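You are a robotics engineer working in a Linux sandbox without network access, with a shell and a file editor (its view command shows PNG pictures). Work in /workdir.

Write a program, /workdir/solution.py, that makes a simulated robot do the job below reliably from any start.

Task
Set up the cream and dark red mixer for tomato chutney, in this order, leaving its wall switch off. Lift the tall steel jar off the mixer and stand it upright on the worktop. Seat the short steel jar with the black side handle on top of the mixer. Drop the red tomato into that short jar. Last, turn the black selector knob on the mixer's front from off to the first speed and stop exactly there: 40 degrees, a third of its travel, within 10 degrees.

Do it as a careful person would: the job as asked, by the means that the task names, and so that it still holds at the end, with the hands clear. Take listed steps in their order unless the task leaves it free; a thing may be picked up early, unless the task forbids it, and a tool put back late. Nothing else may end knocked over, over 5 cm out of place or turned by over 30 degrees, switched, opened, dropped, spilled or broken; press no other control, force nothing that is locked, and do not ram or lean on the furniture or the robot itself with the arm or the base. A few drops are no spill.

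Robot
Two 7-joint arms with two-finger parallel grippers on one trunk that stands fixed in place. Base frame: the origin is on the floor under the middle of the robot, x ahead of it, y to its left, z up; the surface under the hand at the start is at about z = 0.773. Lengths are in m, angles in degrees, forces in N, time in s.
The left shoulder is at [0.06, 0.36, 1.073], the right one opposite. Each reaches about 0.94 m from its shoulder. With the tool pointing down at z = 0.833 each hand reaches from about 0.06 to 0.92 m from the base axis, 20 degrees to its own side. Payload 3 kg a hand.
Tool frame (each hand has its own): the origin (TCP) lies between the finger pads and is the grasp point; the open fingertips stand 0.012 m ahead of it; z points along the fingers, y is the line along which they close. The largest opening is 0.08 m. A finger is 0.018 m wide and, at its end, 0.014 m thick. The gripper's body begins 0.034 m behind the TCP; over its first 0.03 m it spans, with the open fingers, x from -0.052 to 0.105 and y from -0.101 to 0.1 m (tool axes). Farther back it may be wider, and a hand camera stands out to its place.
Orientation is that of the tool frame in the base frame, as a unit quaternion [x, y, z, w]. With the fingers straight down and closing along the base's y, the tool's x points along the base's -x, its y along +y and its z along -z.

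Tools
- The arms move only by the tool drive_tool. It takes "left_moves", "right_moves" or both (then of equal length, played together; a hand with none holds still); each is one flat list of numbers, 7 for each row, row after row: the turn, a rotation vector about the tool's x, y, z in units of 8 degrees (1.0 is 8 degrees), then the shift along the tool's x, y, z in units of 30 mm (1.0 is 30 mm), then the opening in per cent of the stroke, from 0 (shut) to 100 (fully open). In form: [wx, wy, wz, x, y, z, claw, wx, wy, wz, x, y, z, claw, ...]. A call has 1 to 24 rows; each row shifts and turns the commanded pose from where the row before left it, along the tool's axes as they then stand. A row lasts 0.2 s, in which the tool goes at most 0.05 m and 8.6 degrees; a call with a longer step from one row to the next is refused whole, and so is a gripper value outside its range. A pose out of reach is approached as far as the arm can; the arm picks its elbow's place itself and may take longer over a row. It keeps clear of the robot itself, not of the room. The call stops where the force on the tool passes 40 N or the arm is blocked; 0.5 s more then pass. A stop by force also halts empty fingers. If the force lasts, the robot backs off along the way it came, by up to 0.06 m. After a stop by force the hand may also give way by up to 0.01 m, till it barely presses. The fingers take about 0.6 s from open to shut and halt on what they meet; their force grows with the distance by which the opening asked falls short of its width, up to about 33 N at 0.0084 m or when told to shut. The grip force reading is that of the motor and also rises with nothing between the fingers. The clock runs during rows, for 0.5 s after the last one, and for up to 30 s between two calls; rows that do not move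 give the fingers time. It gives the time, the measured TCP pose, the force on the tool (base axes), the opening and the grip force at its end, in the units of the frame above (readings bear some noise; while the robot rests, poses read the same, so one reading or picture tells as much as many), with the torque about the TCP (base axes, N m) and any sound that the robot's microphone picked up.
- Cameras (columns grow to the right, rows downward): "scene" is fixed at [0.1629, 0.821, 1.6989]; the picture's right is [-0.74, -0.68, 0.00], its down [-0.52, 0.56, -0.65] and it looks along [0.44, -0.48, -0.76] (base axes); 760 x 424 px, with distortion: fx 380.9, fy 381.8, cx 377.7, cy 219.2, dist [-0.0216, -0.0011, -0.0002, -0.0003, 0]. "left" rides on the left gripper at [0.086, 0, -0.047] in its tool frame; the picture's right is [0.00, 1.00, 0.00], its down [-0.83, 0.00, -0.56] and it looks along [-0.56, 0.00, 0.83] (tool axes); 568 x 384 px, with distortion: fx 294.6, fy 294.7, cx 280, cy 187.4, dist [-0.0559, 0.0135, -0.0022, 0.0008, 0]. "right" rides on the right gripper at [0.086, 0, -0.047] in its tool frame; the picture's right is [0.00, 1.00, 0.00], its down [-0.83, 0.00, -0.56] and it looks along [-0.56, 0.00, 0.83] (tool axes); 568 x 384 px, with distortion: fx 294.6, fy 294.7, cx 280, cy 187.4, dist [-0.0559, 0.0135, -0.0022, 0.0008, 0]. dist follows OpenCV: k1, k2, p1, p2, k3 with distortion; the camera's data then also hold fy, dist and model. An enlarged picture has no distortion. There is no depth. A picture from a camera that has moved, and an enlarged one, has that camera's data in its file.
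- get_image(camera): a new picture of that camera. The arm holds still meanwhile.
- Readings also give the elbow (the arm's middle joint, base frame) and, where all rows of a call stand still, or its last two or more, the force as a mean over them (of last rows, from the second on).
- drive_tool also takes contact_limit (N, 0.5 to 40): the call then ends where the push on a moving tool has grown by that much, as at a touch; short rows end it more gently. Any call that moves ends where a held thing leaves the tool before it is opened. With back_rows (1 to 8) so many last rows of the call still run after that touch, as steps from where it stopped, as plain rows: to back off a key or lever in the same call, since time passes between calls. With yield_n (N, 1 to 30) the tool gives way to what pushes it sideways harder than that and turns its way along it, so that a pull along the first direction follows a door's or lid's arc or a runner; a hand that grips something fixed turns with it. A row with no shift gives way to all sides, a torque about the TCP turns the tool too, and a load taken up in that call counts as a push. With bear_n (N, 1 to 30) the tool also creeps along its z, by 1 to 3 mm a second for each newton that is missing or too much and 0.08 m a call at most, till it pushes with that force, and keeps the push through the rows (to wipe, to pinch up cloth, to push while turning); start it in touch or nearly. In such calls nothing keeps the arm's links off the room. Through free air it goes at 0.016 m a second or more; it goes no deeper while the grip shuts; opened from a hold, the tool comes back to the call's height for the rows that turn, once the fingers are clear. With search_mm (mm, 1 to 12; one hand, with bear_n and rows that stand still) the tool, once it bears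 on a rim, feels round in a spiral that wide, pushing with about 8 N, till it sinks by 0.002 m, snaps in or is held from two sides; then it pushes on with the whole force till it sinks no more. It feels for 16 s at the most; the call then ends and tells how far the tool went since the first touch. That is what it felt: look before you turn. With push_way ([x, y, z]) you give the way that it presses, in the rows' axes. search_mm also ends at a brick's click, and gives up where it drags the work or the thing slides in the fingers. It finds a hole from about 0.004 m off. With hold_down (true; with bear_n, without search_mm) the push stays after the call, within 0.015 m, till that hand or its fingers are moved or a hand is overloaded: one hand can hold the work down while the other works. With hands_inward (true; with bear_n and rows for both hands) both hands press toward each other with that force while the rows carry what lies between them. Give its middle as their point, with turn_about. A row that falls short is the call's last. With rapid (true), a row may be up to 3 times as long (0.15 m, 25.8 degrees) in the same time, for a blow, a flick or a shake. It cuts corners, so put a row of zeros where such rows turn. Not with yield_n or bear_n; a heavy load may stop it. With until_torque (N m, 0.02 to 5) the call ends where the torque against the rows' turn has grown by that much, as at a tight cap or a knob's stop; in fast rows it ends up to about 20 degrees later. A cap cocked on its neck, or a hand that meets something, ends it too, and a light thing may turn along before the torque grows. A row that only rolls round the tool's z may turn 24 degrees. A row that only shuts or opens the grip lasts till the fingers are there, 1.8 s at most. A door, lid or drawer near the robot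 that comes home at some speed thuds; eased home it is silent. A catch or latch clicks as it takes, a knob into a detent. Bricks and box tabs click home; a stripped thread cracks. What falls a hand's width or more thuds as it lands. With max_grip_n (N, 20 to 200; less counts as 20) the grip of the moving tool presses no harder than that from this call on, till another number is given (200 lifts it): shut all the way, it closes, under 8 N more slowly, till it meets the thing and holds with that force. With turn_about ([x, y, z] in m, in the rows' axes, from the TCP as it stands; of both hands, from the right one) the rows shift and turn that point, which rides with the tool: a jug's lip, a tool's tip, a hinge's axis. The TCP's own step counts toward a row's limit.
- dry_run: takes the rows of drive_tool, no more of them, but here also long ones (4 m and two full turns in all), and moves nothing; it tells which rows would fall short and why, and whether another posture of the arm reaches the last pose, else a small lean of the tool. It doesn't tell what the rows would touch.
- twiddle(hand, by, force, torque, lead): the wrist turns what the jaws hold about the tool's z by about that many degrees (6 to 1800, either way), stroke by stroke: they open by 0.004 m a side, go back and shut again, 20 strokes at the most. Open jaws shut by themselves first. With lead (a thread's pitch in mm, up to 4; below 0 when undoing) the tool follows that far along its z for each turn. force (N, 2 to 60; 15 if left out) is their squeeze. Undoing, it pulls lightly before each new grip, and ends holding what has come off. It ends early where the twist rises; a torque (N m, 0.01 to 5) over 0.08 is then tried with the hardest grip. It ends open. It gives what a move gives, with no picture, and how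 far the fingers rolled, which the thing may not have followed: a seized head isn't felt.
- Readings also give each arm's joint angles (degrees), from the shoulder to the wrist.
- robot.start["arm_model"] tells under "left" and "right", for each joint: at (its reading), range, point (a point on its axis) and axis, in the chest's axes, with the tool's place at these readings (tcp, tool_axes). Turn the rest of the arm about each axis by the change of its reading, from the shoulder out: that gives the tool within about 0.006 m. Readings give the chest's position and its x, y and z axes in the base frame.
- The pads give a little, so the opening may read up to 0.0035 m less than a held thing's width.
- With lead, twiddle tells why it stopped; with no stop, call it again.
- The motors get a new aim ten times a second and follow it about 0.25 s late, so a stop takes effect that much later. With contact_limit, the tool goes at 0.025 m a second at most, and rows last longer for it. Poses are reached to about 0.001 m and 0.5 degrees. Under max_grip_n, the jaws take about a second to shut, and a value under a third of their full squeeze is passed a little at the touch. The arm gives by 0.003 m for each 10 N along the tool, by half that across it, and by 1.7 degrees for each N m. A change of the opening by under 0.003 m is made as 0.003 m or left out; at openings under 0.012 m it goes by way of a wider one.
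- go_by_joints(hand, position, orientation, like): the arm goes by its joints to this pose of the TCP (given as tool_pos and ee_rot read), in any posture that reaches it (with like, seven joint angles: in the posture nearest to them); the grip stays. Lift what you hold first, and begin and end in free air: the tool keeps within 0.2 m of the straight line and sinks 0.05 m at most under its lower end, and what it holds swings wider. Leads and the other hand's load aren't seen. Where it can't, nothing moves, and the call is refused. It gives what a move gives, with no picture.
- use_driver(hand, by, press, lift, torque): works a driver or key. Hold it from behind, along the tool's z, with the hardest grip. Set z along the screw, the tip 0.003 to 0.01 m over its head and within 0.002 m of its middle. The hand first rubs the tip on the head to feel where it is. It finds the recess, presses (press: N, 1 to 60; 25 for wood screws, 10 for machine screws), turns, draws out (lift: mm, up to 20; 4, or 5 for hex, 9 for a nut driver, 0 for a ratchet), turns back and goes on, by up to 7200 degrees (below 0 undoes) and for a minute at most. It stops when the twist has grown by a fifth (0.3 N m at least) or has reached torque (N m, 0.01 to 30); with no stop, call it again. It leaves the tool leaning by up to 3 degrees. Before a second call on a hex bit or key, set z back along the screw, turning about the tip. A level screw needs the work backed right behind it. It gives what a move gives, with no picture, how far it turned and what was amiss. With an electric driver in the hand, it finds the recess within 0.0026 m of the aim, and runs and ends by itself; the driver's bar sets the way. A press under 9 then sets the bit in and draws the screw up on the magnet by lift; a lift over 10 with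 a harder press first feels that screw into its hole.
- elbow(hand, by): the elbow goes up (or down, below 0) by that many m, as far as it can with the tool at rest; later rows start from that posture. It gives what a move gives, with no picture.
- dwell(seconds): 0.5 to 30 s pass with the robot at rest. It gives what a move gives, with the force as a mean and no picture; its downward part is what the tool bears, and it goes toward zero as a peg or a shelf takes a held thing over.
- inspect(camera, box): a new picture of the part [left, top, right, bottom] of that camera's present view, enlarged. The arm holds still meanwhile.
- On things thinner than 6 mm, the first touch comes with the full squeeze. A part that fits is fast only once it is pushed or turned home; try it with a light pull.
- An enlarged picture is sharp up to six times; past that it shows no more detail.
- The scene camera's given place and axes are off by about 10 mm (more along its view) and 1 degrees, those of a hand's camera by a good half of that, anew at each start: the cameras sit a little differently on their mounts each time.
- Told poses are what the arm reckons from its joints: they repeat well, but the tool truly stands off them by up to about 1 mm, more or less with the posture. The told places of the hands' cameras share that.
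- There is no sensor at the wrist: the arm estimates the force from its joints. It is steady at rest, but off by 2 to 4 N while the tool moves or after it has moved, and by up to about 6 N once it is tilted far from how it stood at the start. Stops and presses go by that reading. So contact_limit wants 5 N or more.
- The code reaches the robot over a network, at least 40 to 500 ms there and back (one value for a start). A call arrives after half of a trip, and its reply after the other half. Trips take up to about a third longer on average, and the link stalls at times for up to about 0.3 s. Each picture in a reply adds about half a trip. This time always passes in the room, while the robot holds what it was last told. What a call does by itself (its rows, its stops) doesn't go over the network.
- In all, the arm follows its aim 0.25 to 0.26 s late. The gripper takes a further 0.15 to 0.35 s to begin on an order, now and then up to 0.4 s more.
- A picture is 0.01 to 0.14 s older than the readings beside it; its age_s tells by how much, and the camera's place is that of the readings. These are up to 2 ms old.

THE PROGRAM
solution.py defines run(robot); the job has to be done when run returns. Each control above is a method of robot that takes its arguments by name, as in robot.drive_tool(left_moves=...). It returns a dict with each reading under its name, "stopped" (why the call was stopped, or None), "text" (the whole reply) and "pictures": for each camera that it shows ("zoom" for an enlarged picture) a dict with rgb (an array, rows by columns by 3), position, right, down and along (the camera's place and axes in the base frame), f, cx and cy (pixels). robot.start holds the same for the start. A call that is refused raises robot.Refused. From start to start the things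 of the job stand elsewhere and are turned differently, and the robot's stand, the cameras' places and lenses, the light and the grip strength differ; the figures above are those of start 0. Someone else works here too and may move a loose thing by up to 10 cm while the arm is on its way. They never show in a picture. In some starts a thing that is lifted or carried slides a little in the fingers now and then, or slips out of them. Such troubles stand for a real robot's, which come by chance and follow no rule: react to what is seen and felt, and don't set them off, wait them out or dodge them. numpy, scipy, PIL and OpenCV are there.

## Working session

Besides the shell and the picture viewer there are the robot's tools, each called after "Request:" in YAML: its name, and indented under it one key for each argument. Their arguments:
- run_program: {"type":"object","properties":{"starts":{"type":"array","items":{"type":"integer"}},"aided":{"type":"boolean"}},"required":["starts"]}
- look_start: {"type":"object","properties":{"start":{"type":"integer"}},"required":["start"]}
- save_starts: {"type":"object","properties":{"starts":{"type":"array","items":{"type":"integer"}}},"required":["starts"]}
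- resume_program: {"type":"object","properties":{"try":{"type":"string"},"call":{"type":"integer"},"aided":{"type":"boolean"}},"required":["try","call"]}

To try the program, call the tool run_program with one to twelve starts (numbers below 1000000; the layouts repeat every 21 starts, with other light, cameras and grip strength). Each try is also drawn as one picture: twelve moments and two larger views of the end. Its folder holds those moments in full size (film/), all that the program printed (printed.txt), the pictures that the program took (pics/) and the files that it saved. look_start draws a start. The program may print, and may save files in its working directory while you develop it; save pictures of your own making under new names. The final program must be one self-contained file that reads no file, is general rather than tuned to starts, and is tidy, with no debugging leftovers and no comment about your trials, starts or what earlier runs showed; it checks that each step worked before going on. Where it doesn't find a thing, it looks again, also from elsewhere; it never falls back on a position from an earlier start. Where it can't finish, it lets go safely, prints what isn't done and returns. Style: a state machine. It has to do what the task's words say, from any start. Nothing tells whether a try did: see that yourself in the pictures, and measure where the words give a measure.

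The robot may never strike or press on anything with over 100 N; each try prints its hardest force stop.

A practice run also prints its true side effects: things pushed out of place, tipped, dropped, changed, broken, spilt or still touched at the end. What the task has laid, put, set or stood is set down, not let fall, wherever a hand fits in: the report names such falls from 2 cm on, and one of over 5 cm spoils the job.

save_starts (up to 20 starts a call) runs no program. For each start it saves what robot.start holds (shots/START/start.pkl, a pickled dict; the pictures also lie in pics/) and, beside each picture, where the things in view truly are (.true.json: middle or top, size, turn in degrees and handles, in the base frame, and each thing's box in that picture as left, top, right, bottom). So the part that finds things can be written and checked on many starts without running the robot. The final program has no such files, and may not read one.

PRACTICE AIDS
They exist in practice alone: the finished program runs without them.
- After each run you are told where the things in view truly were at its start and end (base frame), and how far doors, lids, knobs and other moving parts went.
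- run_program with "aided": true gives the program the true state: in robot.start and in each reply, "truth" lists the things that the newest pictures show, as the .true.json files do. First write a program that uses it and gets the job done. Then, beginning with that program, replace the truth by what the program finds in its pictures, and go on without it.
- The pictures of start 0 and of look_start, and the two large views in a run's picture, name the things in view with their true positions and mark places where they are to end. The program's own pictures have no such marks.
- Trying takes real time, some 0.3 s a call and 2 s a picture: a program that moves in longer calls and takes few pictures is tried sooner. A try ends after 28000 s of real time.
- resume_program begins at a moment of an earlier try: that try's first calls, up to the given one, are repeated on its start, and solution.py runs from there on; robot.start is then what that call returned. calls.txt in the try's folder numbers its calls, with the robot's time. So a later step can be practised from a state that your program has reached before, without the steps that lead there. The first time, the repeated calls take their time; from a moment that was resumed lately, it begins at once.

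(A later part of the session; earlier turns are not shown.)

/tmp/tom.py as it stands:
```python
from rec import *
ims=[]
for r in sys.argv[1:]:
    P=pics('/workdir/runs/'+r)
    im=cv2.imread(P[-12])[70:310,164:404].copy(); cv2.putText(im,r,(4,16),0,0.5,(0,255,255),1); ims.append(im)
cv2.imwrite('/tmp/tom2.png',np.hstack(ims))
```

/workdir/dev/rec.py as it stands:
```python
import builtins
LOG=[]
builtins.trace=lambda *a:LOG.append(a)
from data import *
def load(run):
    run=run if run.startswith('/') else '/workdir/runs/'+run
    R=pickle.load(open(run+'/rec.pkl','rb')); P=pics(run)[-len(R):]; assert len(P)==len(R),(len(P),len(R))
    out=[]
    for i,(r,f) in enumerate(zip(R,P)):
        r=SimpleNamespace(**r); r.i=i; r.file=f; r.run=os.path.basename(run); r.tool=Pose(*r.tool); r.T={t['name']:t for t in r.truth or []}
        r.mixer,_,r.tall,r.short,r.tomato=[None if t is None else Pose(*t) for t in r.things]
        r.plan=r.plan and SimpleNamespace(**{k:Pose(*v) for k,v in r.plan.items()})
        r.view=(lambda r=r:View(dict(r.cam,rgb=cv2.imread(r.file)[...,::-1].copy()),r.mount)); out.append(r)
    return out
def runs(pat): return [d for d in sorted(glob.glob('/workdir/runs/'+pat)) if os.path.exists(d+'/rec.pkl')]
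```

Request:
run_program:
  starts: [483,484,485,486,487,488,489,490,491,492,493]

```text
start 483: the program ran to its end; ended at 325 s after 155 calls; force stops 0; side effects: none; picture: runs/102_start483/film.png
truly, at the start (base frame, m): tall mixer jar middle [0.861, -0.07, 1.018], turned 7.0 degrees; main worktop top [0.545, 0.698, 0.773], turned 7.0 degrees; small mixer jar middle [0.64, -0.106, 0.826], turned 91.0 degrees; mixer jar seat top [0.837, -0.073, 0.933], turned 7.0 degrees; ripe tomato middle [0.448, 0.106, 0.791], turned -83.0 degrees; mixer speed knob middle [0.726, -0.086, 0.841], turned to 0.0 degrees (shut 0.0, open 120.0); pressure cooker lid middle [0.622, -0.447, 1.069], turned 157.0 degrees; tall mixer jar lid middle [0.837, -0.073, 1.125], turned 7.0 degrees; pressure cooker middle [0.633, -0.452, 0.97], turned 157.0 degrees; puri press lid middle [0.6, 0.375, 0.897], turned to 110.0 degrees (shut 0.0, open 110.0); kadhi ladle middle [0.908, 0.379, 1.248], turned -83.0 degrees; flour sieve middle [0.893, 0.495, 1.303], turned -83.0 degrees; brass pestle middle [0.692, 0.212, 0.861], turned 7.0 degrees; brass mortar middle [0.58, 0.229, 0.816], turned 7.0 degrees; coconut scraper crank middle [0.878, 0.314, 0.913], turned to -0.4 degrees (shut 0.0, open 360.0); peeled chikoo middle [0.688, 0.349, 0.796], turned 4.0 degrees
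truly, at the end (base frame, m): tall mixer jar middle [0.335, 0.204, 0.858], turned 51.0 degrees; main worktop top [0.545, 0.698, 0.773], turned 7.0 degrees; small mixer jar middle [0.82, -0.06, 0.986], turned 138.0 degrees; mixer jar seat top [0.837, -0.073, 0.933], turned 7.0 degrees; mixer speed knob middle [0.726, -0.086, 0.841], turned to 40.8 degrees (shut 0.0, open 120.0); mixer grinder middle [0.837, -0.073, 0.864], turned -83.0 degrees; peppercorn cup middle [0.767, 0.1, 0.811], turned 12.0 degrees; mixer grinder plug middle [1.01, -0.193, 0.948], turned -83.0 degrees; pressure cooker lid middle [0.622, -0.447, 1.069], turned 157.0 degrees; brass pestle middle [0.692, 0.212, 0.861], turned 7.0 degrees; mixer wall switch middle [1.013, -0.273, 0.952], turned to -11.0 degrees (shut -11.0, open 11.0); pressure cooker middle [0.633, -0.452, 0.97], turned 157.0 degrees; mixer grinder cord middle [0.986, -0.152, 0.809]; brass mortar middle [0.58, 0.229, 0.816], turned 7.0 degrees
truly, parts that move: mixer speed knob turns from 0 (shut) to 120 (open) degrees: 0 at the start, 0 to 41.1 on the way, 40.8 at the end; puri press lid turns from 0 (shut) to 110 (open) degrees: 110 at the start, 110 to 110 on the way, 110 at the end; coconut scraper crank turns from 0 (shut) to 360 (open) degrees: -0.4 at the start, -0.4 to -0.4 on the way, -0.4 at the end; mixer wall switch turns from -11 (shut) to 11 (open) degrees: -11 at the start, -11 to -11 on the way, -11 at the end; mixer coupler turns from 0 (shut) to 360 (open) degrees: 0 at the start, 0 to 0 on the way, 0 at the end; top ladle drawer slides from 0 (shut) to 430 (open) mm: 31.4 at the start, 31.4 to 31.4 on the way, 31.4 at the end; large burner knob turns from 0 (shut) to 160 (open) degrees: 0 at the start, 0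 to 0 on the way, 0 at the end

start 484: the program ran to its end; ended at 416 s after 200 calls; force stops 0; side effects: none; picture: runs/102_start484/film.png
truly, at the start (base frame, m): tall mixer jar middle [0.841, -0.077, 1.015], turned -3.0 degrees; main worktop top [0.663, 0.735, 0.77], turned -3.0 degrees; small mixer jar middle [0.481, 0.034, 0.822], turned 24.0 degrees; ripe tomato middle [0.407, -0.101, 0.788], turned 14.0 degrees; mixer speed knob middle [0.705, -0.069, 0.837], turned to 0.0 degrees (shut 0.0, open 120.0); pressure cooker lid middle [0.541, -0.407, 1.065], turned 147.0 degrees; tall mixer jar lid middle [0.817, -0.075, 1.121], turned -3.0 degrees; pressure cooker middle [0.551, -0.413, 0.967], turned 147.0 degrees; puri press lid middle [0.661, 0.407, 0.893], turned to 110.0 degrees (shut 0.0, open 110.0); kadhi ladle middle [0.965, 0.357, 1.244], turned -93.0 degrees; brass pestle middle [0.724, 0.23, 0.857], turned -3.0 degrees; brass mortar middle [0.616, 0.267, 0.812], turned -3.0 degrees; mixer grinder middle [0.817, -0.075, 0.86], turned -93.0 degrees
truly, at the end (base frame, m): tall mixer jar middle [0.411, 0.282, 0.855], turned 38.0 degrees; main worktop top [0.663, 0.735, 0.77], turned -3.0 degrees; small mixer jar middle [0.835, -0.06, 0.982], turned 41.0 degrees; mixer speed knob middle [0.705, -0.069, 0.837], turned to 39.8 degrees (shut 0.0, open 120.0); mixer grinder middle [0.817, -0.075, 0.86], turned -93.0 degrees; peppercorn cup middle [0.778, 0.107, 0.807], turned 2.0 degrees; mixer grinder plug middle [0.967, -0.224, 0.944], turned -93.0 degrees; pressure cooker lid middle [0.541, -0.407, 1.065], turned 147.0 degrees; brass pestle middle [0.724, 0.23, 0.857], turned -3.0 degrees; mixer wall switch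 middle [0.956, -0.304, 0.949], turned to -11.0 degrees (shut -11.0, open 11.0); pressure cooker middle [0.551, -0.413, 0.967], turned 147.0 degrees; mixer grinder cord middle [0.95, -0.179, 0.805]; brass mortar middle [0.616, 0.267, 0.812], turned -3.0 degrees
truly, parts that move: mixer speed knob turns from 0 (shut) to 120 (open) degrees: 0 at the start, 0 to 39.8 on the way, 39.8 at the end; puri press lid turns from 0 (shut) to 110 (open) degrees: 110 at the start, 110 to 110 on the way, 110 at the end; mixer wall switch turns from -11 (shut) to 11 (open) degrees: -11 at the start, -11 to -11 on the way, -11 at the end; coconut scraper crank turns from 0 (shut) to 360 (open) degrees: -0.4 at the start, -0.4 to -0.4 on the way, -0.4 at the end; mixer coupler turns from 0 (shut) to 360 (open) degrees: -0 at the start, -0 to -0 on the way, -0 at the end; top ladle drawer slides from 0 (shut) to 430 (open) mm: 0 at the start, 0 to 0 on the way, 0 at the end; middle ladle drawer slides from 0 (shut) to 430 (open) mm: 48 at the start, 48 to 48 on the way, 48 at the end; large burner knob turns from 0 (shut) to 160 (open) degrees: 0 at the start, 0 to 0 on the way, 0 at the end
Setback in seat_short_jar: the load met nothing to stand on

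start 485: the program ran to its end; ended at 614 s after 248 calls; force stops 0; side effects: none; picture: runs/102_start485/film.png
truly, at the start (base frame, m): tall mixer jar middle [0.797, -0.192, 1.029], turned -4.0 degrees; main worktop top [0.635, 0.623, 0.784], turned -4.0 degrees; small mixer jar middle [0.416, 0.118, 0.837], turned -129.0 degrees; mixer jar seat top [0.772, -0.19, 0.944], turned -4.0 degrees; ripe tomato middle [0.482, -0.121, 0.802], turned -58.0 degrees; mixer speed knob middle [0.661, -0.181, 0.852], turned to 0.0 degrees (shut 0.0, open 120.0); tall mixer jar lid middle [0.772, -0.19, 1.136], turned -4.0 degrees; puri press lid middle [0.627, 0.296, 0.908], turned to 110.0 degrees (shut 0.0, open 110.0); pressure cooker lid middle [0.489, -0.515, 1.08], turned 146.0 degrees; kadhi ladle middle [0.929, 0.239, 1.259], turned -94.0 degrees; pressure cooker middle [0.499, -0.522, 0.981], turned 146.0 degrees; brass pestle middle [0.686, 0.118, 0.872], turned -4.0 degrees; brass mortar middle [0.579, 0.156, 0.827], turned -4.0 degrees; flour sieve middle [0.937, 0.356, 1.314], turned -94.0 degrees
truly, at the end (base frame, m): tall mixer jar middle [0.423, -0.287, 0.869], turned -21.0 degrees; main worktop top [0.635, 0.623, 0.784], turned -4.0 degrees; small mixer jar middle [0.75, -0.194, 0.997], turned -166.0 degrees; mixer jar seat top [0.772, -0.19, 0.944], turned -4.0 degrees; ripe tomato middle [0.762, -0.173, 0.997], turned 135.0 degrees; mixer speed knob middle [0.661, -0.181, 0.852], turned to 40.3 degrees (shut 0.0, open 120.0); mixer grinder middle [0.772, -0.19, 0.875], turned -94.0 degrees; tall mixer jar lid middle [0.4, -0.279, 0.976], turned -21.0 degrees; mixer grinder plug middle [0.919, -0.342, 0.959], turned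 -94.0 degrees; peppercorn cup middle [0.737, -0.006, 0.822], turned 1.0 degrees; pressure cooker lid middle [0.489, -0.515, 1.08], turned 146.0 degrees; mixer wall switch middle [0.907, -0.421, 0.963], turned to -11.0 degrees (shut -11.0, open 11.0); brass pestle middle [0.686, 0.118, 0.872], turned -4.0 degrees; pressure cooker middle [0.499, -0.522, 0.981], turned 146.0 degrees; mixer grinder cord middle [0.904, -0.297, 0.82]; brass mortar middle [0.579, 0.156, 0.827], turned -4.0 degrees
truly, parts that move: mixer speed knob turns from 0 (shut) to 120 (open) degrees: 0 at the start, 0 to 40.3 on the way, 40.3 at the end; puri press lid turns from 0 (shut) to 110 (open) degrees: 110 at the start, 110 to 110 on the way, 110 at the end; mixer wall switch turns from -11 (shut) to 11 (open) degrees: -11 at the start, -11 to -11 on the way, -11 at the end; coconut scraper crank turns from 0 (shut) to 360 (open) degrees: -0.4 at the start, -0.4 to -0.4 on the way, -0.4 at the end; large burner knob turns from 0 (shut) to 160 (open) degrees: 0 at the start, 0 to 0 on the way, 0 at the end; top ladle drawer slides from 0 (shut) to 430 (open) mm: 0 at the start, 0 to 0 on the way, 0 at the end; mixer coupler turns from 0 (shut) to 360 (open) degrees: -0 at the start, -0 to -0 on the way, -0 at the end; middle ladle drawer slides from 0 (shut) to 430 (open) mm: 0 at the start, 0 to 0 on the way, 0 at the end
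Setback in take_short_jar: the short jar is no longer where it was
Setback in take_tomato: a move was stopped
Setback in take_tomato: a move was stopped

start 486: the program ran to its end; ended at 410 s after 182 calls; force stops 0; side effects: none; picture: runs/102_start486/film.png
truly, at the start (base frame, m): tall mixer jar middle [0.859, -0.198, 1.024], turned -2.0 degrees; main worktop top [0.656, 0.607, 0.779], turned -2.0 degrees; small mixer jar middle [0.478, -0.027, 0.832], turned 152.0 degrees; mixer jar seat top [0.835, -0.198, 0.939], turned -2.0 degrees; ripe tomato middle [0.369, -0.272, 0.797], turned 106.0 degrees; mixer speed knob middle [0.723, -0.195, 0.847], turned to 0.0 degrees (shut 0.0, open 120.0); puri press lid middle [0.665, 0.28, 0.903], turned to 110.0 degrees (shut 0.0, open 110.0); pressure cooker lid middle [0.569, -0.537, 1.075], turned 148.0 degrees; kadhi ladle middle [0.97, 0.239, 1.254], turned -92.0 degrees; flour sieve middle [0.972, 0.356, 1.309], turned -92.0 degrees; tall mixer jar lid middle [0.835, -0.198, 1.131], turned -2.0 degrees; pressure cooker middle [0.579, -0.543, 0.976], turned 148.0 degrees
truly, at the end (base frame, m): tall mixer jar middle [0.438, 0.147, 0.864], turned 40.0 degrees; main worktop top [0.656, 0.607, 0.779], turned -2.0 degrees; small mixer jar middle [0.812, -0.19, 0.992], turned 160.0 degrees; mixer jar seat top [0.835, -0.198, 0.939], turned -2.0 degrees; mixer speed knob middle [0.723, -0.195, 0.847], turned to 39.6 degrees (shut 0.0, open 120.0); mixer grinder middle [0.835, -0.198, 0.87], turned -92.0 degrees; peppercorn cup middle [0.79, -0.016, 0.817], turned 4.0 degrees; mixer grinder plug middle [0.989, -0.342, 0.954], turned -92.0 degrees; pressure cooker lid middle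 [0.569, -0.537, 1.075], turned 148.0 degrees; brass pestle middle [0.733, 0.105, 0.867], turned -2.0 degrees; pressure cooker middle [0.579, -0.543, 0.976], turned 148.0 degrees; mixer wall switch middle [0.981, -0.422, 0.959], turned to -11.0 degrees (shut -11.0, open 11.0); mixer grinder cord middle [0.971, -0.298, 0.815]; tall mixer jar lid middle [0.419, 0.131, 0.971], turned 40.0 degrees; brass mortar middle [0.624, 0.138, 0.822], turned -2.0 degrees
truly, parts that move: mixer speed knob turns from 0 (shut) to 120 (open) degrees: 0 at the start, 0 to 39.6 on the way, 39.6 at the end; puri press lid turns from 0 (shut) to 110 (open) degrees: 110 at the start, 110 to 110 on the way, 110 at the end; mixer wall switch turns from -11 (shut) to 11 (open) degrees: -11 at the start, -11 to -11 on the way, -11 at the end; coconut scraper crank turns from 0 (shut) to 360 (open) degrees: -0.4 at the start, -0.4 to -0.4 on the way, -0.4 at the end; mixer coupler turns from 0 (shut) to 360 (open) degrees: 0 at the start, 0 to 0 on the way, 0 at the end; middle ladle drawer slides from 0 (shut) to 430 (open) mm: 71.8 at the start, 71.8 to 71.8 on the way, 71.8 at the end
Setback in take_short_jar: the short jar is no longer where it was

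start 487: the program ran to its end; ended at 328 s after 156 calls; force stops 0; side effects: none; picture: runs/102_start487/film.png
truly, at the start (base frame, m): tall mixer jar middle [0.91, -0.352, 1.018], turned 0.0 degrees; main worktop top [0.683, 0.447, 0.773], turned 0.0 degrees; small mixer jar middle [0.472, -0.108, 0.826], turned 104.0 degrees; mixer jar seat top [0.885, -0.352, 0.933], turned 0.0 degrees; ripe tomato middle [0.464, -0.418, 0.791], turned -169.0 degrees; mixer speed knob middle [0.774, -0.353, 0.841], turned to 0.0 degrees (shut 0.0, open 120.0); pressure cooker lid middle [0.63, -0.7, 1.069], turned 150.0 degrees; puri press lid middle [0.701, 0.12, 0.897], turned to 110.0 degrees (shut 0.0, open 110.0); tall mixer jar lid middle [0.885, -0.352, 1.125], turned 0.0 degrees; pressure cooker middle [0.64, -0.706, 0.97], turned 150.0 degrees
truly, at the end (base frame, m): tall mixer jar middle [0.646, -0.169, 0.858], turned 3.0 degrees; main worktop top [0.683, 0.447, 0.773], turned 0.0 degrees; small mixer jar middle [0.872, -0.334, 0.986], turned 127.0 degrees; mixer jar seat top [0.886, -0.353, 0.933], turned 0.0 degrees; ripe tomato middle [0.894, -0.359, 0.992], turned 164.0 degrees; mixer speed knob middle [0.774, -0.353, 0.841], turned to 40.0 degrees (shut 0.0, open 120.0); tall mixer jar lid middle [0.622, -0.171, 0.965], turned 3.0 degrees; mixer grinder middle [0.886, -0.353, 0.864], turned -90.0 degrees; mixer grinder plug middle [1.044, -0.492, 0.948], turned -90.0 degrees; peppercorn cup middle [0.836, -0.173, 0.811], turned 6.0 degrees; pressure cooker lid middle [0.63, -0.7, 1.069], turned 150.0 degrees; mixer wall switch middle [1.038, -0.572, 0.953], turned to -11.0 degrees (shut -11.0, open 11.0); pressure cooker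 middle [0.64, -0.706, 0.97], turned 150.0 degrees; mixer grinder cord middle [1.025, -0.448, 0.809]; brass pestle middle [0.774, -0.053, 0.861], turned 0.0 degrees
truly, parts that move: mixer speed knob turns from 0 (shut) to 120 (open) degrees: 0 at the start, 0 to 40 on the way, 40 at the end; puri press lid turns from 0 (shut) to 110 (open) degrees: 110 at the start, 110 to 110 on the way, 110 at the end; mixer wall switch turns from -11 (shut) to 11 (open) degrees: -11 at the start, -11 to -11 on the way, -11 at the end; coconut scraper crank turns from 0 (shut) to 360 (open) degrees: -0.4 at the start, -0.4 to -0.4 on the way, -0.4 at the end; mixer coupler turns from 0 (shut) to 360 (open) degrees: 0 at the start, 0 to 0 on the way, 0 at the end; top ladle drawer slides from 0 (shut) to 430 (open) mm: 51 at the start, 51 to 51 on the way, 51 at the end; large burner knob turns from 0 (shut) to 160 (open) degrees: 0 at the start, 0 to 0 on the way, 0 at the end; middle ladle drawer slides from 0 (shut) to 430 (open) mm: 75.9 at the start, 75.9 to 75.9 on the way, 75.9 at the end

start 488: the program ran to its end; ended at 369 s after 156 calls; force stops 0; side effects: none; picture: runs/102_start488/film.png
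truly, at the start (base frame, m): tall mixer jar middle [0.846, -0.383, 1.014], turned -5.0 degrees; main worktop top [0.686, 0.432, 0.769], turned -5.0 degrees; small mixer jar middle [0.549, -0.261, 0.822], turned 53.0 degrees; mixer jar seat top [0.822, -0.381, 0.929], turned -5.0 degrees; ripe tomato middle [0.368, -0.182, 0.787], turned 158.0 degrees; mixer speed knob middle [0.711, -0.372, 0.837], turned to 0.0 degrees (shut 0.0, open 120.0); tall mixer jar lid middle [0.822, -0.381, 1.12], turned -5.0 degrees; pressure cooker lid middle [0.539, -0.706, 1.064], turned 145.0 degrees; pressure cooker middle [0.548, -0.713, 0.966], turned 145.0 degrees; puri press lid middle [0.677, 0.105, 0.893], turned to 110.0 degrees (shut 0.0, open 110.0); kadhi ladle middle [0.98, 0.048, 1.244], turned -95.0 degrees; flour sieve middle [0.988, 0.165, 1.299], turned -95.0 degrees; mixer grinder middle [0.822, -0.381, 0.86], turned -95.0 degrees
truly, at the end (base frame, m): tall mixer jar middle [0.458, -0.034, 0.854], turned 51.0 degrees; main worktop top [0.686, 0.432, 0.769], turned -5.0 degrees; small mixer jar middle [0.818, -0.356, 0.982], turned 99.0 degrees; mixer jar seat top [0.822, -0.381, 0.929], turned -5.0 degrees; mixer speed knob middle [0.711, -0.372, 0.837], turned to 40.1 degrees (shut 0.0, open 120.0); mixer grinder middle [0.822, -0.381, 0.86], turned -95.0 degrees; mixer grinder plug middle [0.968, -0.533, 0.944], turned -95.0 degrees; peppercorn cup middle [0.787, -0.198, 0.807], turned 1.0 degrees; pressure cooker lid middle [0.539, -0.706, 1.064], turned 145.0 degrees; mixer wall switch middle [0.956, -0.612, 0.948], turned to -11.0 degrees (shut -11.0, open 11.0); pressure cooker middle [0.548, -0.713, 0.966], turned 145.0 degrees; brass pestle middle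 [0.736, -0.073, 0.856], turned -5.0 degrees; mixer grinder cord middle [0.953, -0.488, 0.805]; tall mixer jar lid middle [0.442, -0.053, 0.96], turned 51.0 degrees
truly, parts that move: mixer speed knob turns from 0 (shut) to 120 (open) degrees: 0 at the start, 0 to 40.1 on the way, 40.1 at the end; puri press lid turns from 0 (shut) to 110 (open) degrees: 110 at the start, 110 to 110 on the way, 110 at the end; mixer wall switch turns from -11 (shut) to 11 (open) degrees: -11 at the start, -11 to -11 on the way, -11 at the end; coconut scraper crank turns from 0 (shut) to 360 (open) degrees: -0.4 at the start, -0.4 to -0.4 on the way, -0.4 at the end; mixer coupler turns from 0 (shut) to 360 (open) degrees: 0 at the start, 0 to 0 on the way, 0 at the end; top ladle drawer slides from 0 (shut) to 430 (open) mm: 0 at the start, 0 to 0 on the way, 0 at the end; middle ladle drawer slides from 0 (shut) to 430 (open) mm: 73.1 at the start, 73.1 to 73.1 on the way, 73.1 at the end

start 489: the program ran to its end; ended at 315 s after 155 calls; force stops 0; side effects: none; picture: runs/102_start489/film.png
truly, at the start (base frame, m): tall mixer jar middle [0.86, -0.05, 1.026], turned 4.0 degrees; main worktop top [0.577, 0.732, 0.781], turned 4.0 degrees; small mixer jar middle [0.55, -0.13, 0.833], turned 154.0 degrees; ripe tomato middle [0.342, 0.166, 0.799], turned 113.0 degrees; mixer speed knob middle [0.725, -0.06, 0.849], turned to 0.0 degrees (shut 0.0, open 120.0); tall mixer jar lid middle [0.836, -0.052, 1.132], turned 4.0 degrees; kadhi ladle middle [0.926, 0.396, 1.255], turned -86.0 degrees; pressure cooker lid middle [0.606, -0.416, 1.076], turned 154.0 degrees; flour sieve middle [0.916, 0.513, 1.311], turned -86.0 degrees; puri press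 lid middle [0.619, 0.406, 0.904], turned to 110.0 degrees (shut 0.0, open 110.0); pressure cooker middle [0.616, -0.421, 0.978], turned 154.0 degrees; brass pestle middle [0.704, 0.24, 0.868], turned 4.0 degrees; coconut scraper crank middle [0.894, 0.333, 0.92], turned to -0.4 degrees (shut 0.0, open 360.0)
truly, at the end (base frame, m): tall mixer jar middle [0.523, 0.11, 0.866], turned 14.0 degrees; main worktop top [0.577, 0.732, 0.781], turned 4.0 degrees; small mixer jar middle [0.813, -0.056, 0.993], turned -171.0 degrees; ripe tomato middle [0.83, -0.036, 0.992], turned 61.0 degrees; mixer speed knob middle [0.725, -0.06, 0.849], turned to 40.2 degrees (shut 0.0, open 120.0); mixer grinder middle [0.836, -0.052, 0.872], turned -86.0 degrees; tall mixer jar lid middle [0.499, 0.104, 0.972], turned 14.0 degrees; peppercorn cup middle [0.774, 0.124, 0.818], turned 10.0 degrees; mixer grinder plug middle [1.004, -0.179, 0.956], turned -86.0 degrees; pressure cooker lid middle [0.606, -0.416, 1.076], turned 154.0 degrees; brass pestle middle [0.704, 0.24, 0.868], turned 4.0 degrees; mixer wall switch middle [1.004, -0.26, 0.96], turned to -11.0 degrees (shut -11.0, open 11.0); pressure cooker middle [0.616, -0.421, 0.978], turned 154.0 degrees; mixer grinder cord middle [0.982, -0.137, 0.817]; brass mortar middle [0.592, 0.261, 0.824], turned 4.0 degrees
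truly, parts that move: mixer speed knob turns from 0 (shut) to 120 (open) degrees: 0 at the start, 0 to 40.2 on the way, 40.2 at the end; puri press lid turns from 0 (shut) to 110 (open) degrees: 110 at the start, 110 to 110 on the way, 110 at the end; coconut scraper crank turns from 0 (shut) to 360 (open) degrees: -0.4 at the start, -0.4 to -0.4 on the way, -0.4 at the end; mixer wall switch turns from -11 (shut) to 11 (open) degrees: -11 at the start, -11 to -11 on the way, -11 at the end; mixer coupler turns from 0 (shut) to 360 (open) degrees: -0 at the start, -0 to -0 on the way, -0 at the end

start 490: the program ran to its end; ended at 382 s after 155 calls; force stops 0; side effects: none; picture: runs/102_start490/film.png
truly, at the start (base frame, m): tall mixer jar middle [0.928, -0.369, 1.018], turned -5.0 degrees; main worktop top [0.772, 0.447, 0.773], turned -5.0 degrees; small mixer jar middle [0.52, -0.357, 0.825], turned -159.0 degrees; ripe tomato middle [0.478, -0.119, 0.791], turned -144.0 degrees; mixer speed knob middle [0.792, -0.357, 0.841], turned to 0.0 degrees (shut 0.0, open 120.0); pressure cooker lid middle [0.618, -0.69, 1.068], turned 145.0 degrees; tall mixer jar lid middle [0.903, -0.367, 1.124], turned -5.0 degrees; pressure cooker middle [0.628, -0.697, 0.97], turned 145.0 degrees
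truly, at the end (base frame, m): tall mixer jar middle [0.681, -0.165, 0.858], turned -1.0 degrees; main worktop top [0.772, 0.447, 0.773], turned -5.0 degrees; small mixer jar middle [0.885, -0.379, 0.985], turned -145.0 degrees; ripe tomato middle [0.922, -0.375, 0.985], turned 94.0 degrees; mixer speed knob middle [0.792, -0.357, 0.841], turned to 39.7 degrees (shut 0.0, open 120.0); tall mixer jar lid middle [0.656, -0.164, 0.964], turned -1.0 degrees; mixer grinder middle [0.903, -0.367, 0.864], turned -95.0 degrees; mixer grinder plug middle [1.049, -0.52, 0.948], turned -95.0 degrees; pressure cooker lid middle [0.618, -0.69, 1.068], turned 145.0 degrees; peppercorn cup middle [0.869, -0.183, 0.81], turned 1.0 degrees; mixer wall switch middle [1.036, -0.599, 0.952], turned to -11.0 degrees (shut -11.0, open 11.0); pressure cooker middle [0.628, -0.697, 0.97], turned 145.0 degrees; mixer grinder cord middle [1.034, -0.474, 0.809]; brass pestle middle [0.819, -0.058, 0.86], turned -5.0 degrees
truly, parts that move: mixer speed knob turns from 0 (shut) to 120 (open) degrees: 0 at the start, 0 to 39.7 on the way, 39.7 at the end; mixer wall switch turns from -11 (shut) to 11 (open) degrees: -11 at the start, -11 to -11 on the way, -11 at the end; coconut scraper crank turns from 0 (shut) to 360 (open) degrees: -0.4 at the start, -0.4 to -0.4 on the way, -0.4 at the end; puri press lid turns from 0 (shut) to 110 (open) degrees: 110 at the start, 110 to 110 on the way, 110 at the end; mixer coupler turns from 0 (shut) to 360 (open) degrees: 0 at the start, 0 to 0 on the way, 0 at the end; top ladle drawer slides from 0 (shut) to 430 (open) mm: 67.2 at the start, 67.2 to 67.2 on the way, 67.2 at the end

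start 491: the program ran to its end; ended at 336 s after 157 calls; force stops 0; side effects: none; picture: runs/102_start491/film.png
truly, at the start (base frame, m): tall mixer jar middle [0.816, -0.235, 1.016], turned -3.0 degrees; main worktop top [0.64, 0.577, 0.771], turned -3.0 degrees; small mixer jar middle [0.395, -0.007, 0.823], turned -157.0 degrees; mixer jar seat top [0.792, -0.234, 0.931], turned -3.0 degrees; ripe tomato middle [0.27, -0.257, 0.789], turned -155.0 degrees; mixer speed knob middle [0.68, -0.227, 0.839], turned to 0.0 degrees (shut 0.0, open 120.0); tall mixer jar lid middle [0.792, -0.234, 1.122], turned -3.0 degrees; pressure cooker lid middle [0.515, -0.564, 1.066], turned 147.0 degrees; pressure cooker middle [0.525, -0.571, 0.968], turned 147.0 degrees; puri press lid middle [0.638, 0.249, 0.895], turned to 110.0 degrees (shut 0.0, open 110.0); mixer grinder middle [0.792, -0.234, 0.862], turned -93.0 degrees; mixer grinder plug middle [0.941, -0.383, 0.946], turned -93.0 degrees; mixer wall switch middle [0.93, -0.463, 0.95], turned to -11.0 degrees (shut -11.0, open 11.0); brass mortar middle [0.592, 0.109, 0.814], turned -3.0 degrees; brass pestle middle [0.7, 0.072, 0.858], turned -3.0 degrees; kadhi ladle middle [0.941, 0.198, 1.245], turned -93.0 degrees
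truly, at the end (base frame, m): tall mixer jar middle [0.322, 0.134, 0.856], turned 64.0 degrees; main worktop top [0.64, 0.577, 0.771], turned -3.0 degrees; small mixer jar middle [0.768, -0.237, 0.983], turned -175.0 degrees; mixer jar seat top [0.792, -0.234, 0.931], turned -3.0 degrees; ripe tomato middle [0.791, -0.255, 0.985], turned -179.0 degrees; mixer speed knob middle [0.68, -0.227, 0.839], turned to 39.8 degrees (shut 0.0, open 120.0); mixer grinder middle [0.792, -0.234, 0.862], turned -93.0 degrees; peppercorn cup middle [0.753, -0.051, 0.809], turned 2.0 degrees; mixer grinder plug middle [0.941, -0.383, 0.946], turned -93.0 degrees; pressure cooker lid middle [0.515, -0.564, 1.066], turned 147.0 degrees; brass pestle middle [0.7, 0.072, 0.858], turned -3.0 degrees; pressure cooker middle [0.525, -0.571, 0.968], turned 147.0 degrees; mixer wall switch middle [0.93, -0.463, 0.95], turned to -11.0 degrees (shut -11.0, open 11.0); mixer grinder cord middle [0.925, -0.338, 0.807]; brass mortar middle [0.592, 0.109, 0.814], turned -3.0 degrees
truly, parts that move: mixer speed knob turns from 0 (shut) to 120 (open) degrees: 0 at the start, 0 to 39.8 on the way, 39.8 at the end; puri press lid turns from 0 (shut) to 110 (open) degrees: 110 at the start, 110 to 110 on the way, 110 at the end; mixer wall switch turns from -11 (shut) to 11 (open) degrees: -11 at the start, -11 to -11 on the way, -11 at the end; coconut scraper crank turns from 0 (shut) to 360 (open) degrees: -0.4 at the start, -0.4 to -0.4 on the way, -0.4 at the end; mixer coupler turns from 0 (shut) to 360 (open) degrees: 0 at the start, 0 to 0 on the way, 0 at the end; large burner knob turns from 0 (shut) to 160 (open) degrees: 0 at the start, 0 to 0 on the way, 0 at the end; top ladle drawer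 slides from 0 (shut) to 430 (open) mm: 0 at the start, 0 to 0 on the way, 0 at the end; middle ladle drawer slides from 0 (shut) to 430 (open) mm: 81.9 at the start, 81.9 to 81.9 on the way, 81.9 at the end

start 492: the program ran to its end; ended at 353 s after 157 calls; force stops 0; side effects: none; picture: runs/102_start492/film.png
truly, at the start (base frame, m): tall mixer jar middle [0.86, 0.08, 1.029], turned 5.0 degrees; main worktop top [0.563, 0.856, 0.783], turned 5.0 degrees; small mixer jar middle [0.581, 0.22, 0.836], turned 135.0 degrees; ripe tomato middle [0.398, 0.306, 0.801], turned 40.0 degrees; mixer speed knob middle [0.725, 0.067, 0.851], turned to 0.0 degrees (shut 0.0, open 120.0); tall mixer jar lid middle [0.836, 0.078, 1.135], turned 5.0 degrees; pressure cooker lid middle [0.612, -0.291, 1.079], turned 155.0 degrees; pressure cooker middle [0.623, -0.296, 0.981], turned 155.0 degrees; puri press lid middle [0.61, 0.532, 0.907], turned to 110.0 degrees (shut 0.0, open 110.0); kadhi ladle middle [0.918, 0.527, 1.258], turned -85.0 degrees; mixer grinder middle [0.836, 0.078, 0.874], turned -85.0 degrees
truly, at the end (base frame, m): tall mixer jar middle [0.411, -0.089, 0.869], turned -13.0 degrees; main worktop top [0.563, 0.856, 0.783], turned 5.0 degrees; small mixer jar middle [0.844, 0.102, 0.996], turned 71.0 degrees; mixer speed knob middle [0.724, 0.068, 0.851], turned to 40.1 degrees (shut 0.0, open 120.0); mixer grinder middle [0.836, 0.078, 0.874], turned -85.0 degrees; pressure cooker lid middle [0.612, -0.291, 1.079], turned 155.0 degrees; tall mixer jar lid middle [0.387, -0.084, 0.975], turned -13.0 degrees; peppercorn cup middle [0.77, 0.252, 0.821], turned 11.0 degrees; pressure cooker middle [0.623, -0.296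, 0.981], turned 155.0 degrees; mixer wall switch middle [1.007, -0.128, 0.963], turned to -11.0 degrees (shut -11.0, open 11.0); brass pestle middle [0.699, 0.366, 0.871], turned 5.0 degrees
truly, parts that move: mixer speed knob turns from 0 (shut) to 120 (open) degrees: 0 at the start, 0 to 40.2 on the way, 40.1 at the end; puri press lid turns from 0 (shut) to 110 (open) degrees: 110 at the start, 110 to 110 on the way, 110 at the end; small burner knob turns from 0 (shut) to 160 (open) degrees: 0 at the start, 0 to 0 on the way, 0 at the end; large burner knob turns from 0 (shut) to 160 (open) degrees: 0 at the start, 0 to 0 on the way, 0 at the end; mixer wall switch turns from -11 (shut) to 11 (open) degrees: -11 at the start, -11 to -11 on the way, -11 at the end; coconut scraper crank turns from 0 (shut) to 360 (open) degrees: -0.4 at the start, -0.4 to -0.4 on the way, -0.4 at the end; top ladle drawer slides from 0 (shut) to 430 (open) mm: 0 at the start, 0 to 0 on the way, 0 at the end; mixer coupler turns from 0 (shut) to 360 (open) degrees: 0 at the start, 0 to 0 on the way, 0 at the end

start 493: the program ran to its end; ended at 381 s after 155 calls; force stops 0; side effects: none; picture: runs/102_start493/film.png
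truly, at the start (base frame, m): tall mixer jar middle [0.812, -0.318, 1.013], turned -3.0 degrees; main worktop top [0.636, 0.493, 0.768], turned -3.0 degrees; small mixer jar middle [0.358, -0.208, 0.82], turned -91.0 degrees; mixer jar seat top [0.788, -0.317, 0.928], turned -3.0 degrees; ripe tomato middle [0.492, -0.09, 0.786], turned 86.0 degrees; mixer speed knob middle [0.676, -0.31, 0.836], turned to 0.0 degrees (shut 0.0, open 120.0); tall mixer jar lid middle [0.788, -0.317, 1.119], turned -3.0 degrees; puri press lid middle [0.633, 0.166, 0.892], turned to 110.0 degrees (shut 0.0, open 110.0); pressure cooker lid middle [0.511, -0.648, 1.063], turned 147.0 degrees; pressure cooker middle [0.521, -0.654, 0.965], turned 147.0 degrees; brass mortar middle [0.588, 0.025, 0.811], turned -3.0 degrees; brass pestle middle [0.696, -0.011, 0.855], turned -3.0 degrees; kadhi ladle middle [0.937, 0.115, 1.242], turned -93.0 degrees; peeled chikoo middle [0.715, 0.124, 0.791], turned -6.0 degrees; small mixer jar lid middle [0.418, 0.206, 0.789], turned -3.0 degrees; flour sieve middle [0.943, 0.232, 1.298], turned -93.0 degrees
truly, at the end (base frame, m): tall mixer jar middle [0.401, 0.039, 0.853], turned 43.0 degrees; main worktop top [0.636, 0.493, 0.768], turned -3.0 degrees; small mixer jar middle [0.808, -0.332, 0.98], turned -42.0 degrees; mixer jar seat top [0.788, -0.317, 0.928], turned -3.0 degrees; ripe tomato middle [0.807, -0.304, 0.98], turned 105.0 degrees; mixer speed knob middle [0.676, -0.311, 0.836], turned to 39.8 degrees (shut 0.0, open 120.0); mixer grinder middle [0.788, -0.317, 0.859], turned -93.0 degrees; peppercorn cup middle [0.749, -0.134, 0.806], turned 2.0 degrees; mixer grinder plug middle [0.937, -0.466, 0.943], turned -93.0 degrees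; pressure cooker lid middle [0.511, -0.648, 1.063], turned 147.0 degrees; mixer wall switch middle [0.927, -0.546, 0.947], turned to -11.0 degrees (shut -11.0, open 11.0); brass pestle middle [0.696, -0.011, 0.855], turned -3.0 degrees; pressure cooker middle [0.521, -0.654, 0.965], turned 147.0 degrees; mixer grinder cord middle [0.921, -0.421, 0.804]; tall mixer jar lid middle [0.383, 0.023, 0.959], turned 43.0 degrees; brass mortar middle [0.588, 0.025, 0.811], turned -3.0 degrees
truly, parts that move: mixer speed knob turns from 0 (shut) to 120 (open) degrees: 0 at the start, 0 to 39.8 on the way, 39.8 at the end; puri press lid turns from 0 (shut) to 110 (open) degrees: 110 at the start, 110 to 110 on the way, 110 at the end; mixer wall switch turns from -11 (shut) to 11 (open) degrees: -11 at the start, -11 to -11 on the way, -11 at the end; coconut scraper crank turns from 0 (shut) to 360 (open) degrees: -0.4 at the start, -0.4 to -0.4 on the way, -0.4 at the end; mixer coupler turns from 0 (shut) to 360 (open) degrees: 0 at the start, 0 to 0 on the way, 0 at the end; top ladle drawer slides from 0 (shut) to 430 (open) mm: 0 at the start, 0 to 0 on the way, 0 at the end
```

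```bash
cd /workdir/dev; PYTHONPATH=.:$PYTHONPATH python /tmp/tom.py 102_start483 102_start484 102_start485 102_start486 102_start488 102_start492; cd ..; sed -n 58,100p runs/102_start484/calls.txt | awk '{printf "%s:%s:%s ", $1,$2,substr($4,1,5)}'; echo; ls runs/102_start484/pics | grep png | tr '\n' ' '
```

```text
58:114.6:get_i 59:115.8:go_by 60:115.8:get_i 61:117.2:go_by 62:117.3:get_i 63:126.3:go_by 64:128.0:drive 65:133.2:drive 66:138.4:drive 67:138.4:get_i 68:144.4:drive 69:144.5:get_i 70:148.9:drive 71:150.3:drive 72:151.8:drive 73:154.6:drive 74:159.8:drive 75:160.7:drive 76:160.8:get_i 77:162.9:drive 78:163.0:get_i 79:165.8:drive 80:169.5:drive 81:171.3:drive 82:175.3:drive 83:179.2:drive 84:183.0:drive 85:186.2:drive 86:186.9:drive 87:188.1:drive 88:189.5:drive 89:191.4:drive 90:194.4:drive 91:196.0:drive 92:198.8:go_by 93:198.9:get_i 94:200.5:go_by 95:200.6:get_i 96:206.8:go_by 97:206.9:get_i 98:208.2:go_by 99:208.3:get_i 100:209.5:go_by 
000_left.png 000_right.png 000_scene.png 001_right.png 002_left.png 006_right.png 007_zoom.png 009_right.png 010_zoom.png 013_right.png 014_zoom.png 016_right.png 018_right.png 021_right.png 023_right.png 025_right.png 027_right.png 030_right.png 032_right.png 059_right.png 061_right.png 064_right.png 066_right.png 068_right.png 070_right.png 073_right.png 075_right.png 082_right.png 085_right.png 093_right.png 096_right.png 114_right.png 116_right.png 119_right.png 121_right.png 123_right.png 125_right.png 127_right.png 129_right.png 136_right.png 138_right.png 146_right.png 148_right.png 155_right.png 162_right.png 164_right.png 166_right.png 168_right.png 170_right.png 172_right.png 174_right.png 176_right.png 184_right.png 186_right.png 200_right.png 202_right.png 205_right.png 207_right.png 209_right.png 211_right.png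 213_right.png 215_right.png 222_right.png 223_zoom.png 230_right.png 231_zoom.png 
```

View /tmp/tom2.png

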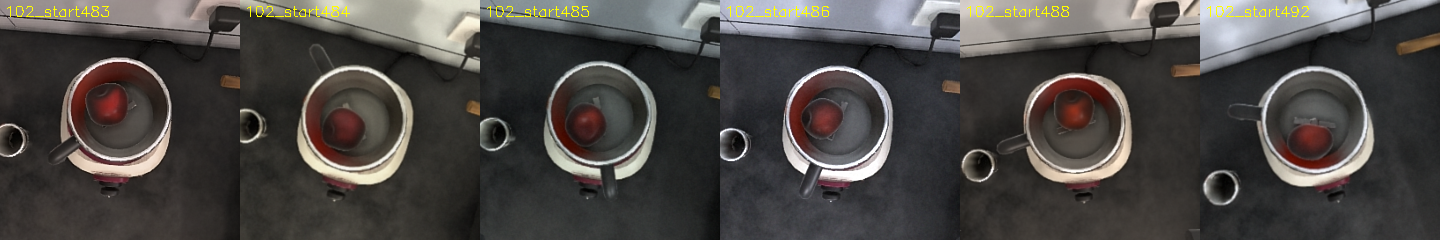

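```bash
cd /workdir; cat > solution.py <<'E'
def run(robot):
    print(robot.start["text"][:900])
    r=robot.get_image(camera="right")
    for t in r.get("truth") or []:
        if t["name"] in ("small mixer jar","mixer jar seat"): print({k:v for k,v in t.items() if k!="box"})
E
```

```text
(no output)
```

Request:
resume_program:
  try: "102_start484"
  call: 79
  aided: true

```text
start 484: the program ran to its end; ended at 166 s after 1 calls; force stops 0; side effects: dry jar is still touched; picture: runs/103_start484/film.png
truly, at the start (base frame, m): tall mixer jar middle [0.841, -0.077, 1.015], turned -3.0 degrees; main worktop top [0.663, 0.735, 0.77], turned -3.0 degrees; small mixer jar middle [0.481, 0.034, 0.822], turned 24.0 degrees; ripe tomato middle [0.407, -0.101, 0.788], turned 14.0 degrees; mixer speed knob middle [0.705, -0.069, 0.837], turned to 0.0 degrees (shut 0.0, open 120.0); pressure cooker lid middle [0.541, -0.407, 1.065], turned 147.0 degrees; tall mixer jar lid middle [0.817, -0.075, 1.121], turned -3.0 degrees; pressure cooker middle [0.551, -0.413, 0.967], turned 147.0 degrees; puri press lid middle [0.661, 0.407, 0.893], turned to 110.0 degrees (shut 0.0, open 110.0); kadhi ladle middle [0.965, 0.357, 1.244], turned -93.0 degrees; brass pestle middle [0.724, 0.23, 0.857], turned -3.0 degrees; brass mortar middle [0.616, 0.267, 0.812], turned -3.0 degrees; mixer grinder middle [0.817, -0.075, 0.86], turned -93.0 degrees
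truly, at the end (base frame, m): tall mixer jar middle [0.411, 0.282, 0.855], turned 38.0 degrees; main worktop top [0.663, 0.735, 0.77], turned -3.0 degrees; small mixer jar middle [0.836, -0.061, 1.03], turned 53.0 degrees; mixer jar seat top [0.817, -0.075, 0.929], turned -3.0 degrees; ripe tomato middle [0.407, -0.101, 0.788], turned 14.0 degrees; mixer speed knob middle [0.705, -0.069, 0.837], turned to 0.0 degrees (shut 0.0, open 120.0); mixer coupler middle [0.817, -0.075, 0.934], turned to -0.0 degrees (shut 0.0, open 360.0); mixer grinder middle [0.817, -0.075, 0.86], turned -93.0 degrees; mixer grinder cord middle [0.95, -0.179, 0.805]; peppercorn cup middle [0.778, 0.107, 0.807], turned 2.0 degrees; pressure cooker lid middle [0.541, -0.407, 1.065], turned 147.0 degrees; pressure cooker middle [0.551, -0.413, 0.967], turned 147.0 degrees; tempering pan middle [0.889, -0.382, 0.799], turned 87.0 degrees; brass pestle middle [0.724, 0.23, 0.857], turned -3.0 degrees
truly, parts that move: mixer speed knob turns from 0 (shut) to 120 (open) degrees: 0 at the start, 0 to 0 on the way, 0 at the end; puri press lid turns from 0 (shut) to 110 (open) degrees: 110 at the start, 110 to 110 on the way, 110 at the end; mixer wall switch turns from -11 (shut) to 11 (open) degrees: -11 at the start, -11 to -11 on the way, -11 at the end; coconut scraper crank turns from 0 (shut) to 360 (open) degrees: -0.4 at the start, -0.4 to -0.4 on the way, -0.4 at the end; top ladle drawer slides from 0 (shut) to 430 (open) mm: 0 at the start, 0 to 0 on the way, 0 at the end; middle ladle drawer slides from 0 (shut) to 430 (open) mm: 48 at the start, 48 to 48 on the way, 48 at the end; mixer coupler turns from 0 (shut) to 360 (open) degrees: -0 at the start, -0 to -0 on the way, -0 at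 the end
time: 165.8
left_tool_pos: [0.2403, 0.6721, 1.303]
left_ee_rot: [-0.499, 0.866, 0.022, 0.037]
left_force: [-1.5, -0.5, 1.7]
left_torque: [-0.06, -0.25, -0.06]
left_width: 0.08
left_grip_force: 0.0
left_joint angles: [-64.3, -35.9, 2.8, 119.5, 1.7, 91.4, -2.0]
left_elbow: [0.0119, 0.252, 1.3772]
right_tool_pos: [0.8058, -0.126, 1.0578]
right_ee_rot: [0.98, -0.17, 0.1, -0.016]
right_force: [-0.1, -1.1, -3.0]
right_torque: [0.05, 0.05, -0.03]
right_width: 0.0029
right_grip_force: 42.3
right_joint angles: [20.4, 39.2, -3.3, 66.2, -1.9, 63.6, -141.6]
right_elbow: [0.3091, -0.2729, 1.266]
right joints allow a turn about the tool's z of: [280.0, -70.0]
chest position: [0.0001, 0.0001, 1.0729]
chest axes: [[1.0, 0.0, -0.0001], [0.0, 1.0, 0.0], [0.0001, 0.0, 1.0]]
{'name': 'small mixer jar', 'centre': [0.836, -0.061, 1.03], 'size': [0.156, 0.103, 0.105], 'yaw': 53.0, 'tilt': 4, 'foot_top_z': [0.973, 1.087]}
```

Request:
resume_program:
  try: "102_start484"
  call: 80
  aided: true

```text
start 484: the program ran to its end; ended at 170 s after 1 calls; force stops 0; side effects: dry jar is still touched; picture: runs/104_start484/film.png
truly, at the start (base frame, m): tall mixer jar middle [0.841, -0.077, 1.015], turned -3.0 degrees; main worktop top [0.663, 0.735, 0.77], turned -3.0 degrees; small mixer jar middle [0.481, 0.034, 0.822], turned 24.0 degrees; ripe tomato middle [0.407, -0.101, 0.788], turned 14.0 degrees; mixer speed knob middle [0.705, -0.069, 0.837], turned to 0.0 degrees (shut 0.0, open 120.0); pressure cooker lid middle [0.541, -0.407, 1.065], turned 147.0 degrees; tall mixer jar lid middle [0.817, -0.075, 1.121], turned -3.0 degrees; pressure cooker middle [0.551, -0.413, 0.967], turned 147.0 degrees; puri press lid middle [0.661, 0.407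, 0.893], turned to 110.0 degrees (shut 0.0, open 110.0); kadhi ladle middle [0.965, 0.357, 1.244], turned -93.0 degrees; brass pestle middle [0.724, 0.23, 0.857], turned -3.0 degrees; brass mortar middle [0.616, 0.267, 0.812], turned -3.0 degrees; mixer grinder middle [0.817, -0.075, 0.86], turned -93.0 degrees
truly, at the end (base frame, m): tall mixer jar middle [0.411, 0.282, 0.855], turned 38.0 degrees; main worktop top [0.663, 0.735, 0.77], turned -3.0 degrees; small mixer jar middle [0.835, -0.06, 0.985], turned 53.0 degrees; ripe tomato middle [0.407, -0.101, 0.788], turned 14.0 degrees; mixer speed knob middle [0.705, -0.069, 0.837], turned to 0.0 degrees (shut 0.0, open 120.0); mixer grinder middle [0.817, -0.075, 0.86], turned -93.0 degrees; mixer grinder cord middle [0.95, -0.179, 0.805]; peppercorn cup middle [0.778, 0.107, 0.807], turned 2.0 degrees; tempering pan middle [0.889, -0.382, 0.799], turned 87.0 degrees; pressure cooker lid middle [0.541, -0.407, 1.065], turned 147.0 degrees; pressure cooker middle [0.551, -0.413, 0.967], turned 147.0 degrees; brass pestle middle [0.724, 0.23, 0.857], turned -3.0 degrees; coconut scraper middle [0.906, 0.26, 0.847], turned 177.0 degrees
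truly, parts that move: mixer speed knob turns from 0 (shut) to 120 (open) degrees: 0 at the start, 0 to 0 on the way, 0 at the end; puri press lid turns from 0 (shut) to 110 (open) degrees: 110 at the start, 110 to 110 on the way, 110 at the end; mixer coupler turns from 0 (shut) to 360 (open) degrees: -0 at the start, -0 to -0 on the way, -0 at the end
time: 169.5
left_tool_pos: [0.2402, 0.672, 1.303]
left_ee_rot: [-0.499, 0.866, 0.023, 0.037]
left_force: [0.2, -1.0, 0.6]
left_torque: [0.08, -0.14, -0.04]
left_width: 0.08
left_grip_force: 0.0
left_joint angles: [-64.3, -35.9, 2.8, 119.5, 1.7, 91.4, -2.0]
left_elbow: [0.0119, 0.252, 1.3772]
right_tool_pos: [0.8057, -0.1254, 1.0118]
right_ee_rot: [0.98, -0.17, 0.101, -0.016]
right_force: [-1.5, -0.4, 1.4]
right_torque: [0.07, 0.03, 0.05]
right_width: 0.0029
right_grip_force: 42.3
right_joint angles: [22.0, 40.6, -5.5, 70.7, -0.3, 57.7, -142.1]
right_elbow: [0.3121, -0.2669, 1.259]
right joints allow a turn about the tool's z of: [280.0, -70.0]
chest position: [-0.0001, 0.0001, 1.0729]
chest axes: [[1.0, 0.0, 0.0001], [0.0, 1.0, 0.0], [-0.0001, 0.0, 1.0]]
{'name': 'small mixer jar', 'centre': [0.835, -0.06, 0.985], 'size': [0.156, 0.103, 0.105], 'yaw': 53.0, 'tilt': 4, 'foot_top_z': [0.928, 1.041]}
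{'name': 'mixer jar seat', 'top': [0.817, -0.075, 0.929], 'size': [0.104, 0.104], 'yaw': -3.0}
```

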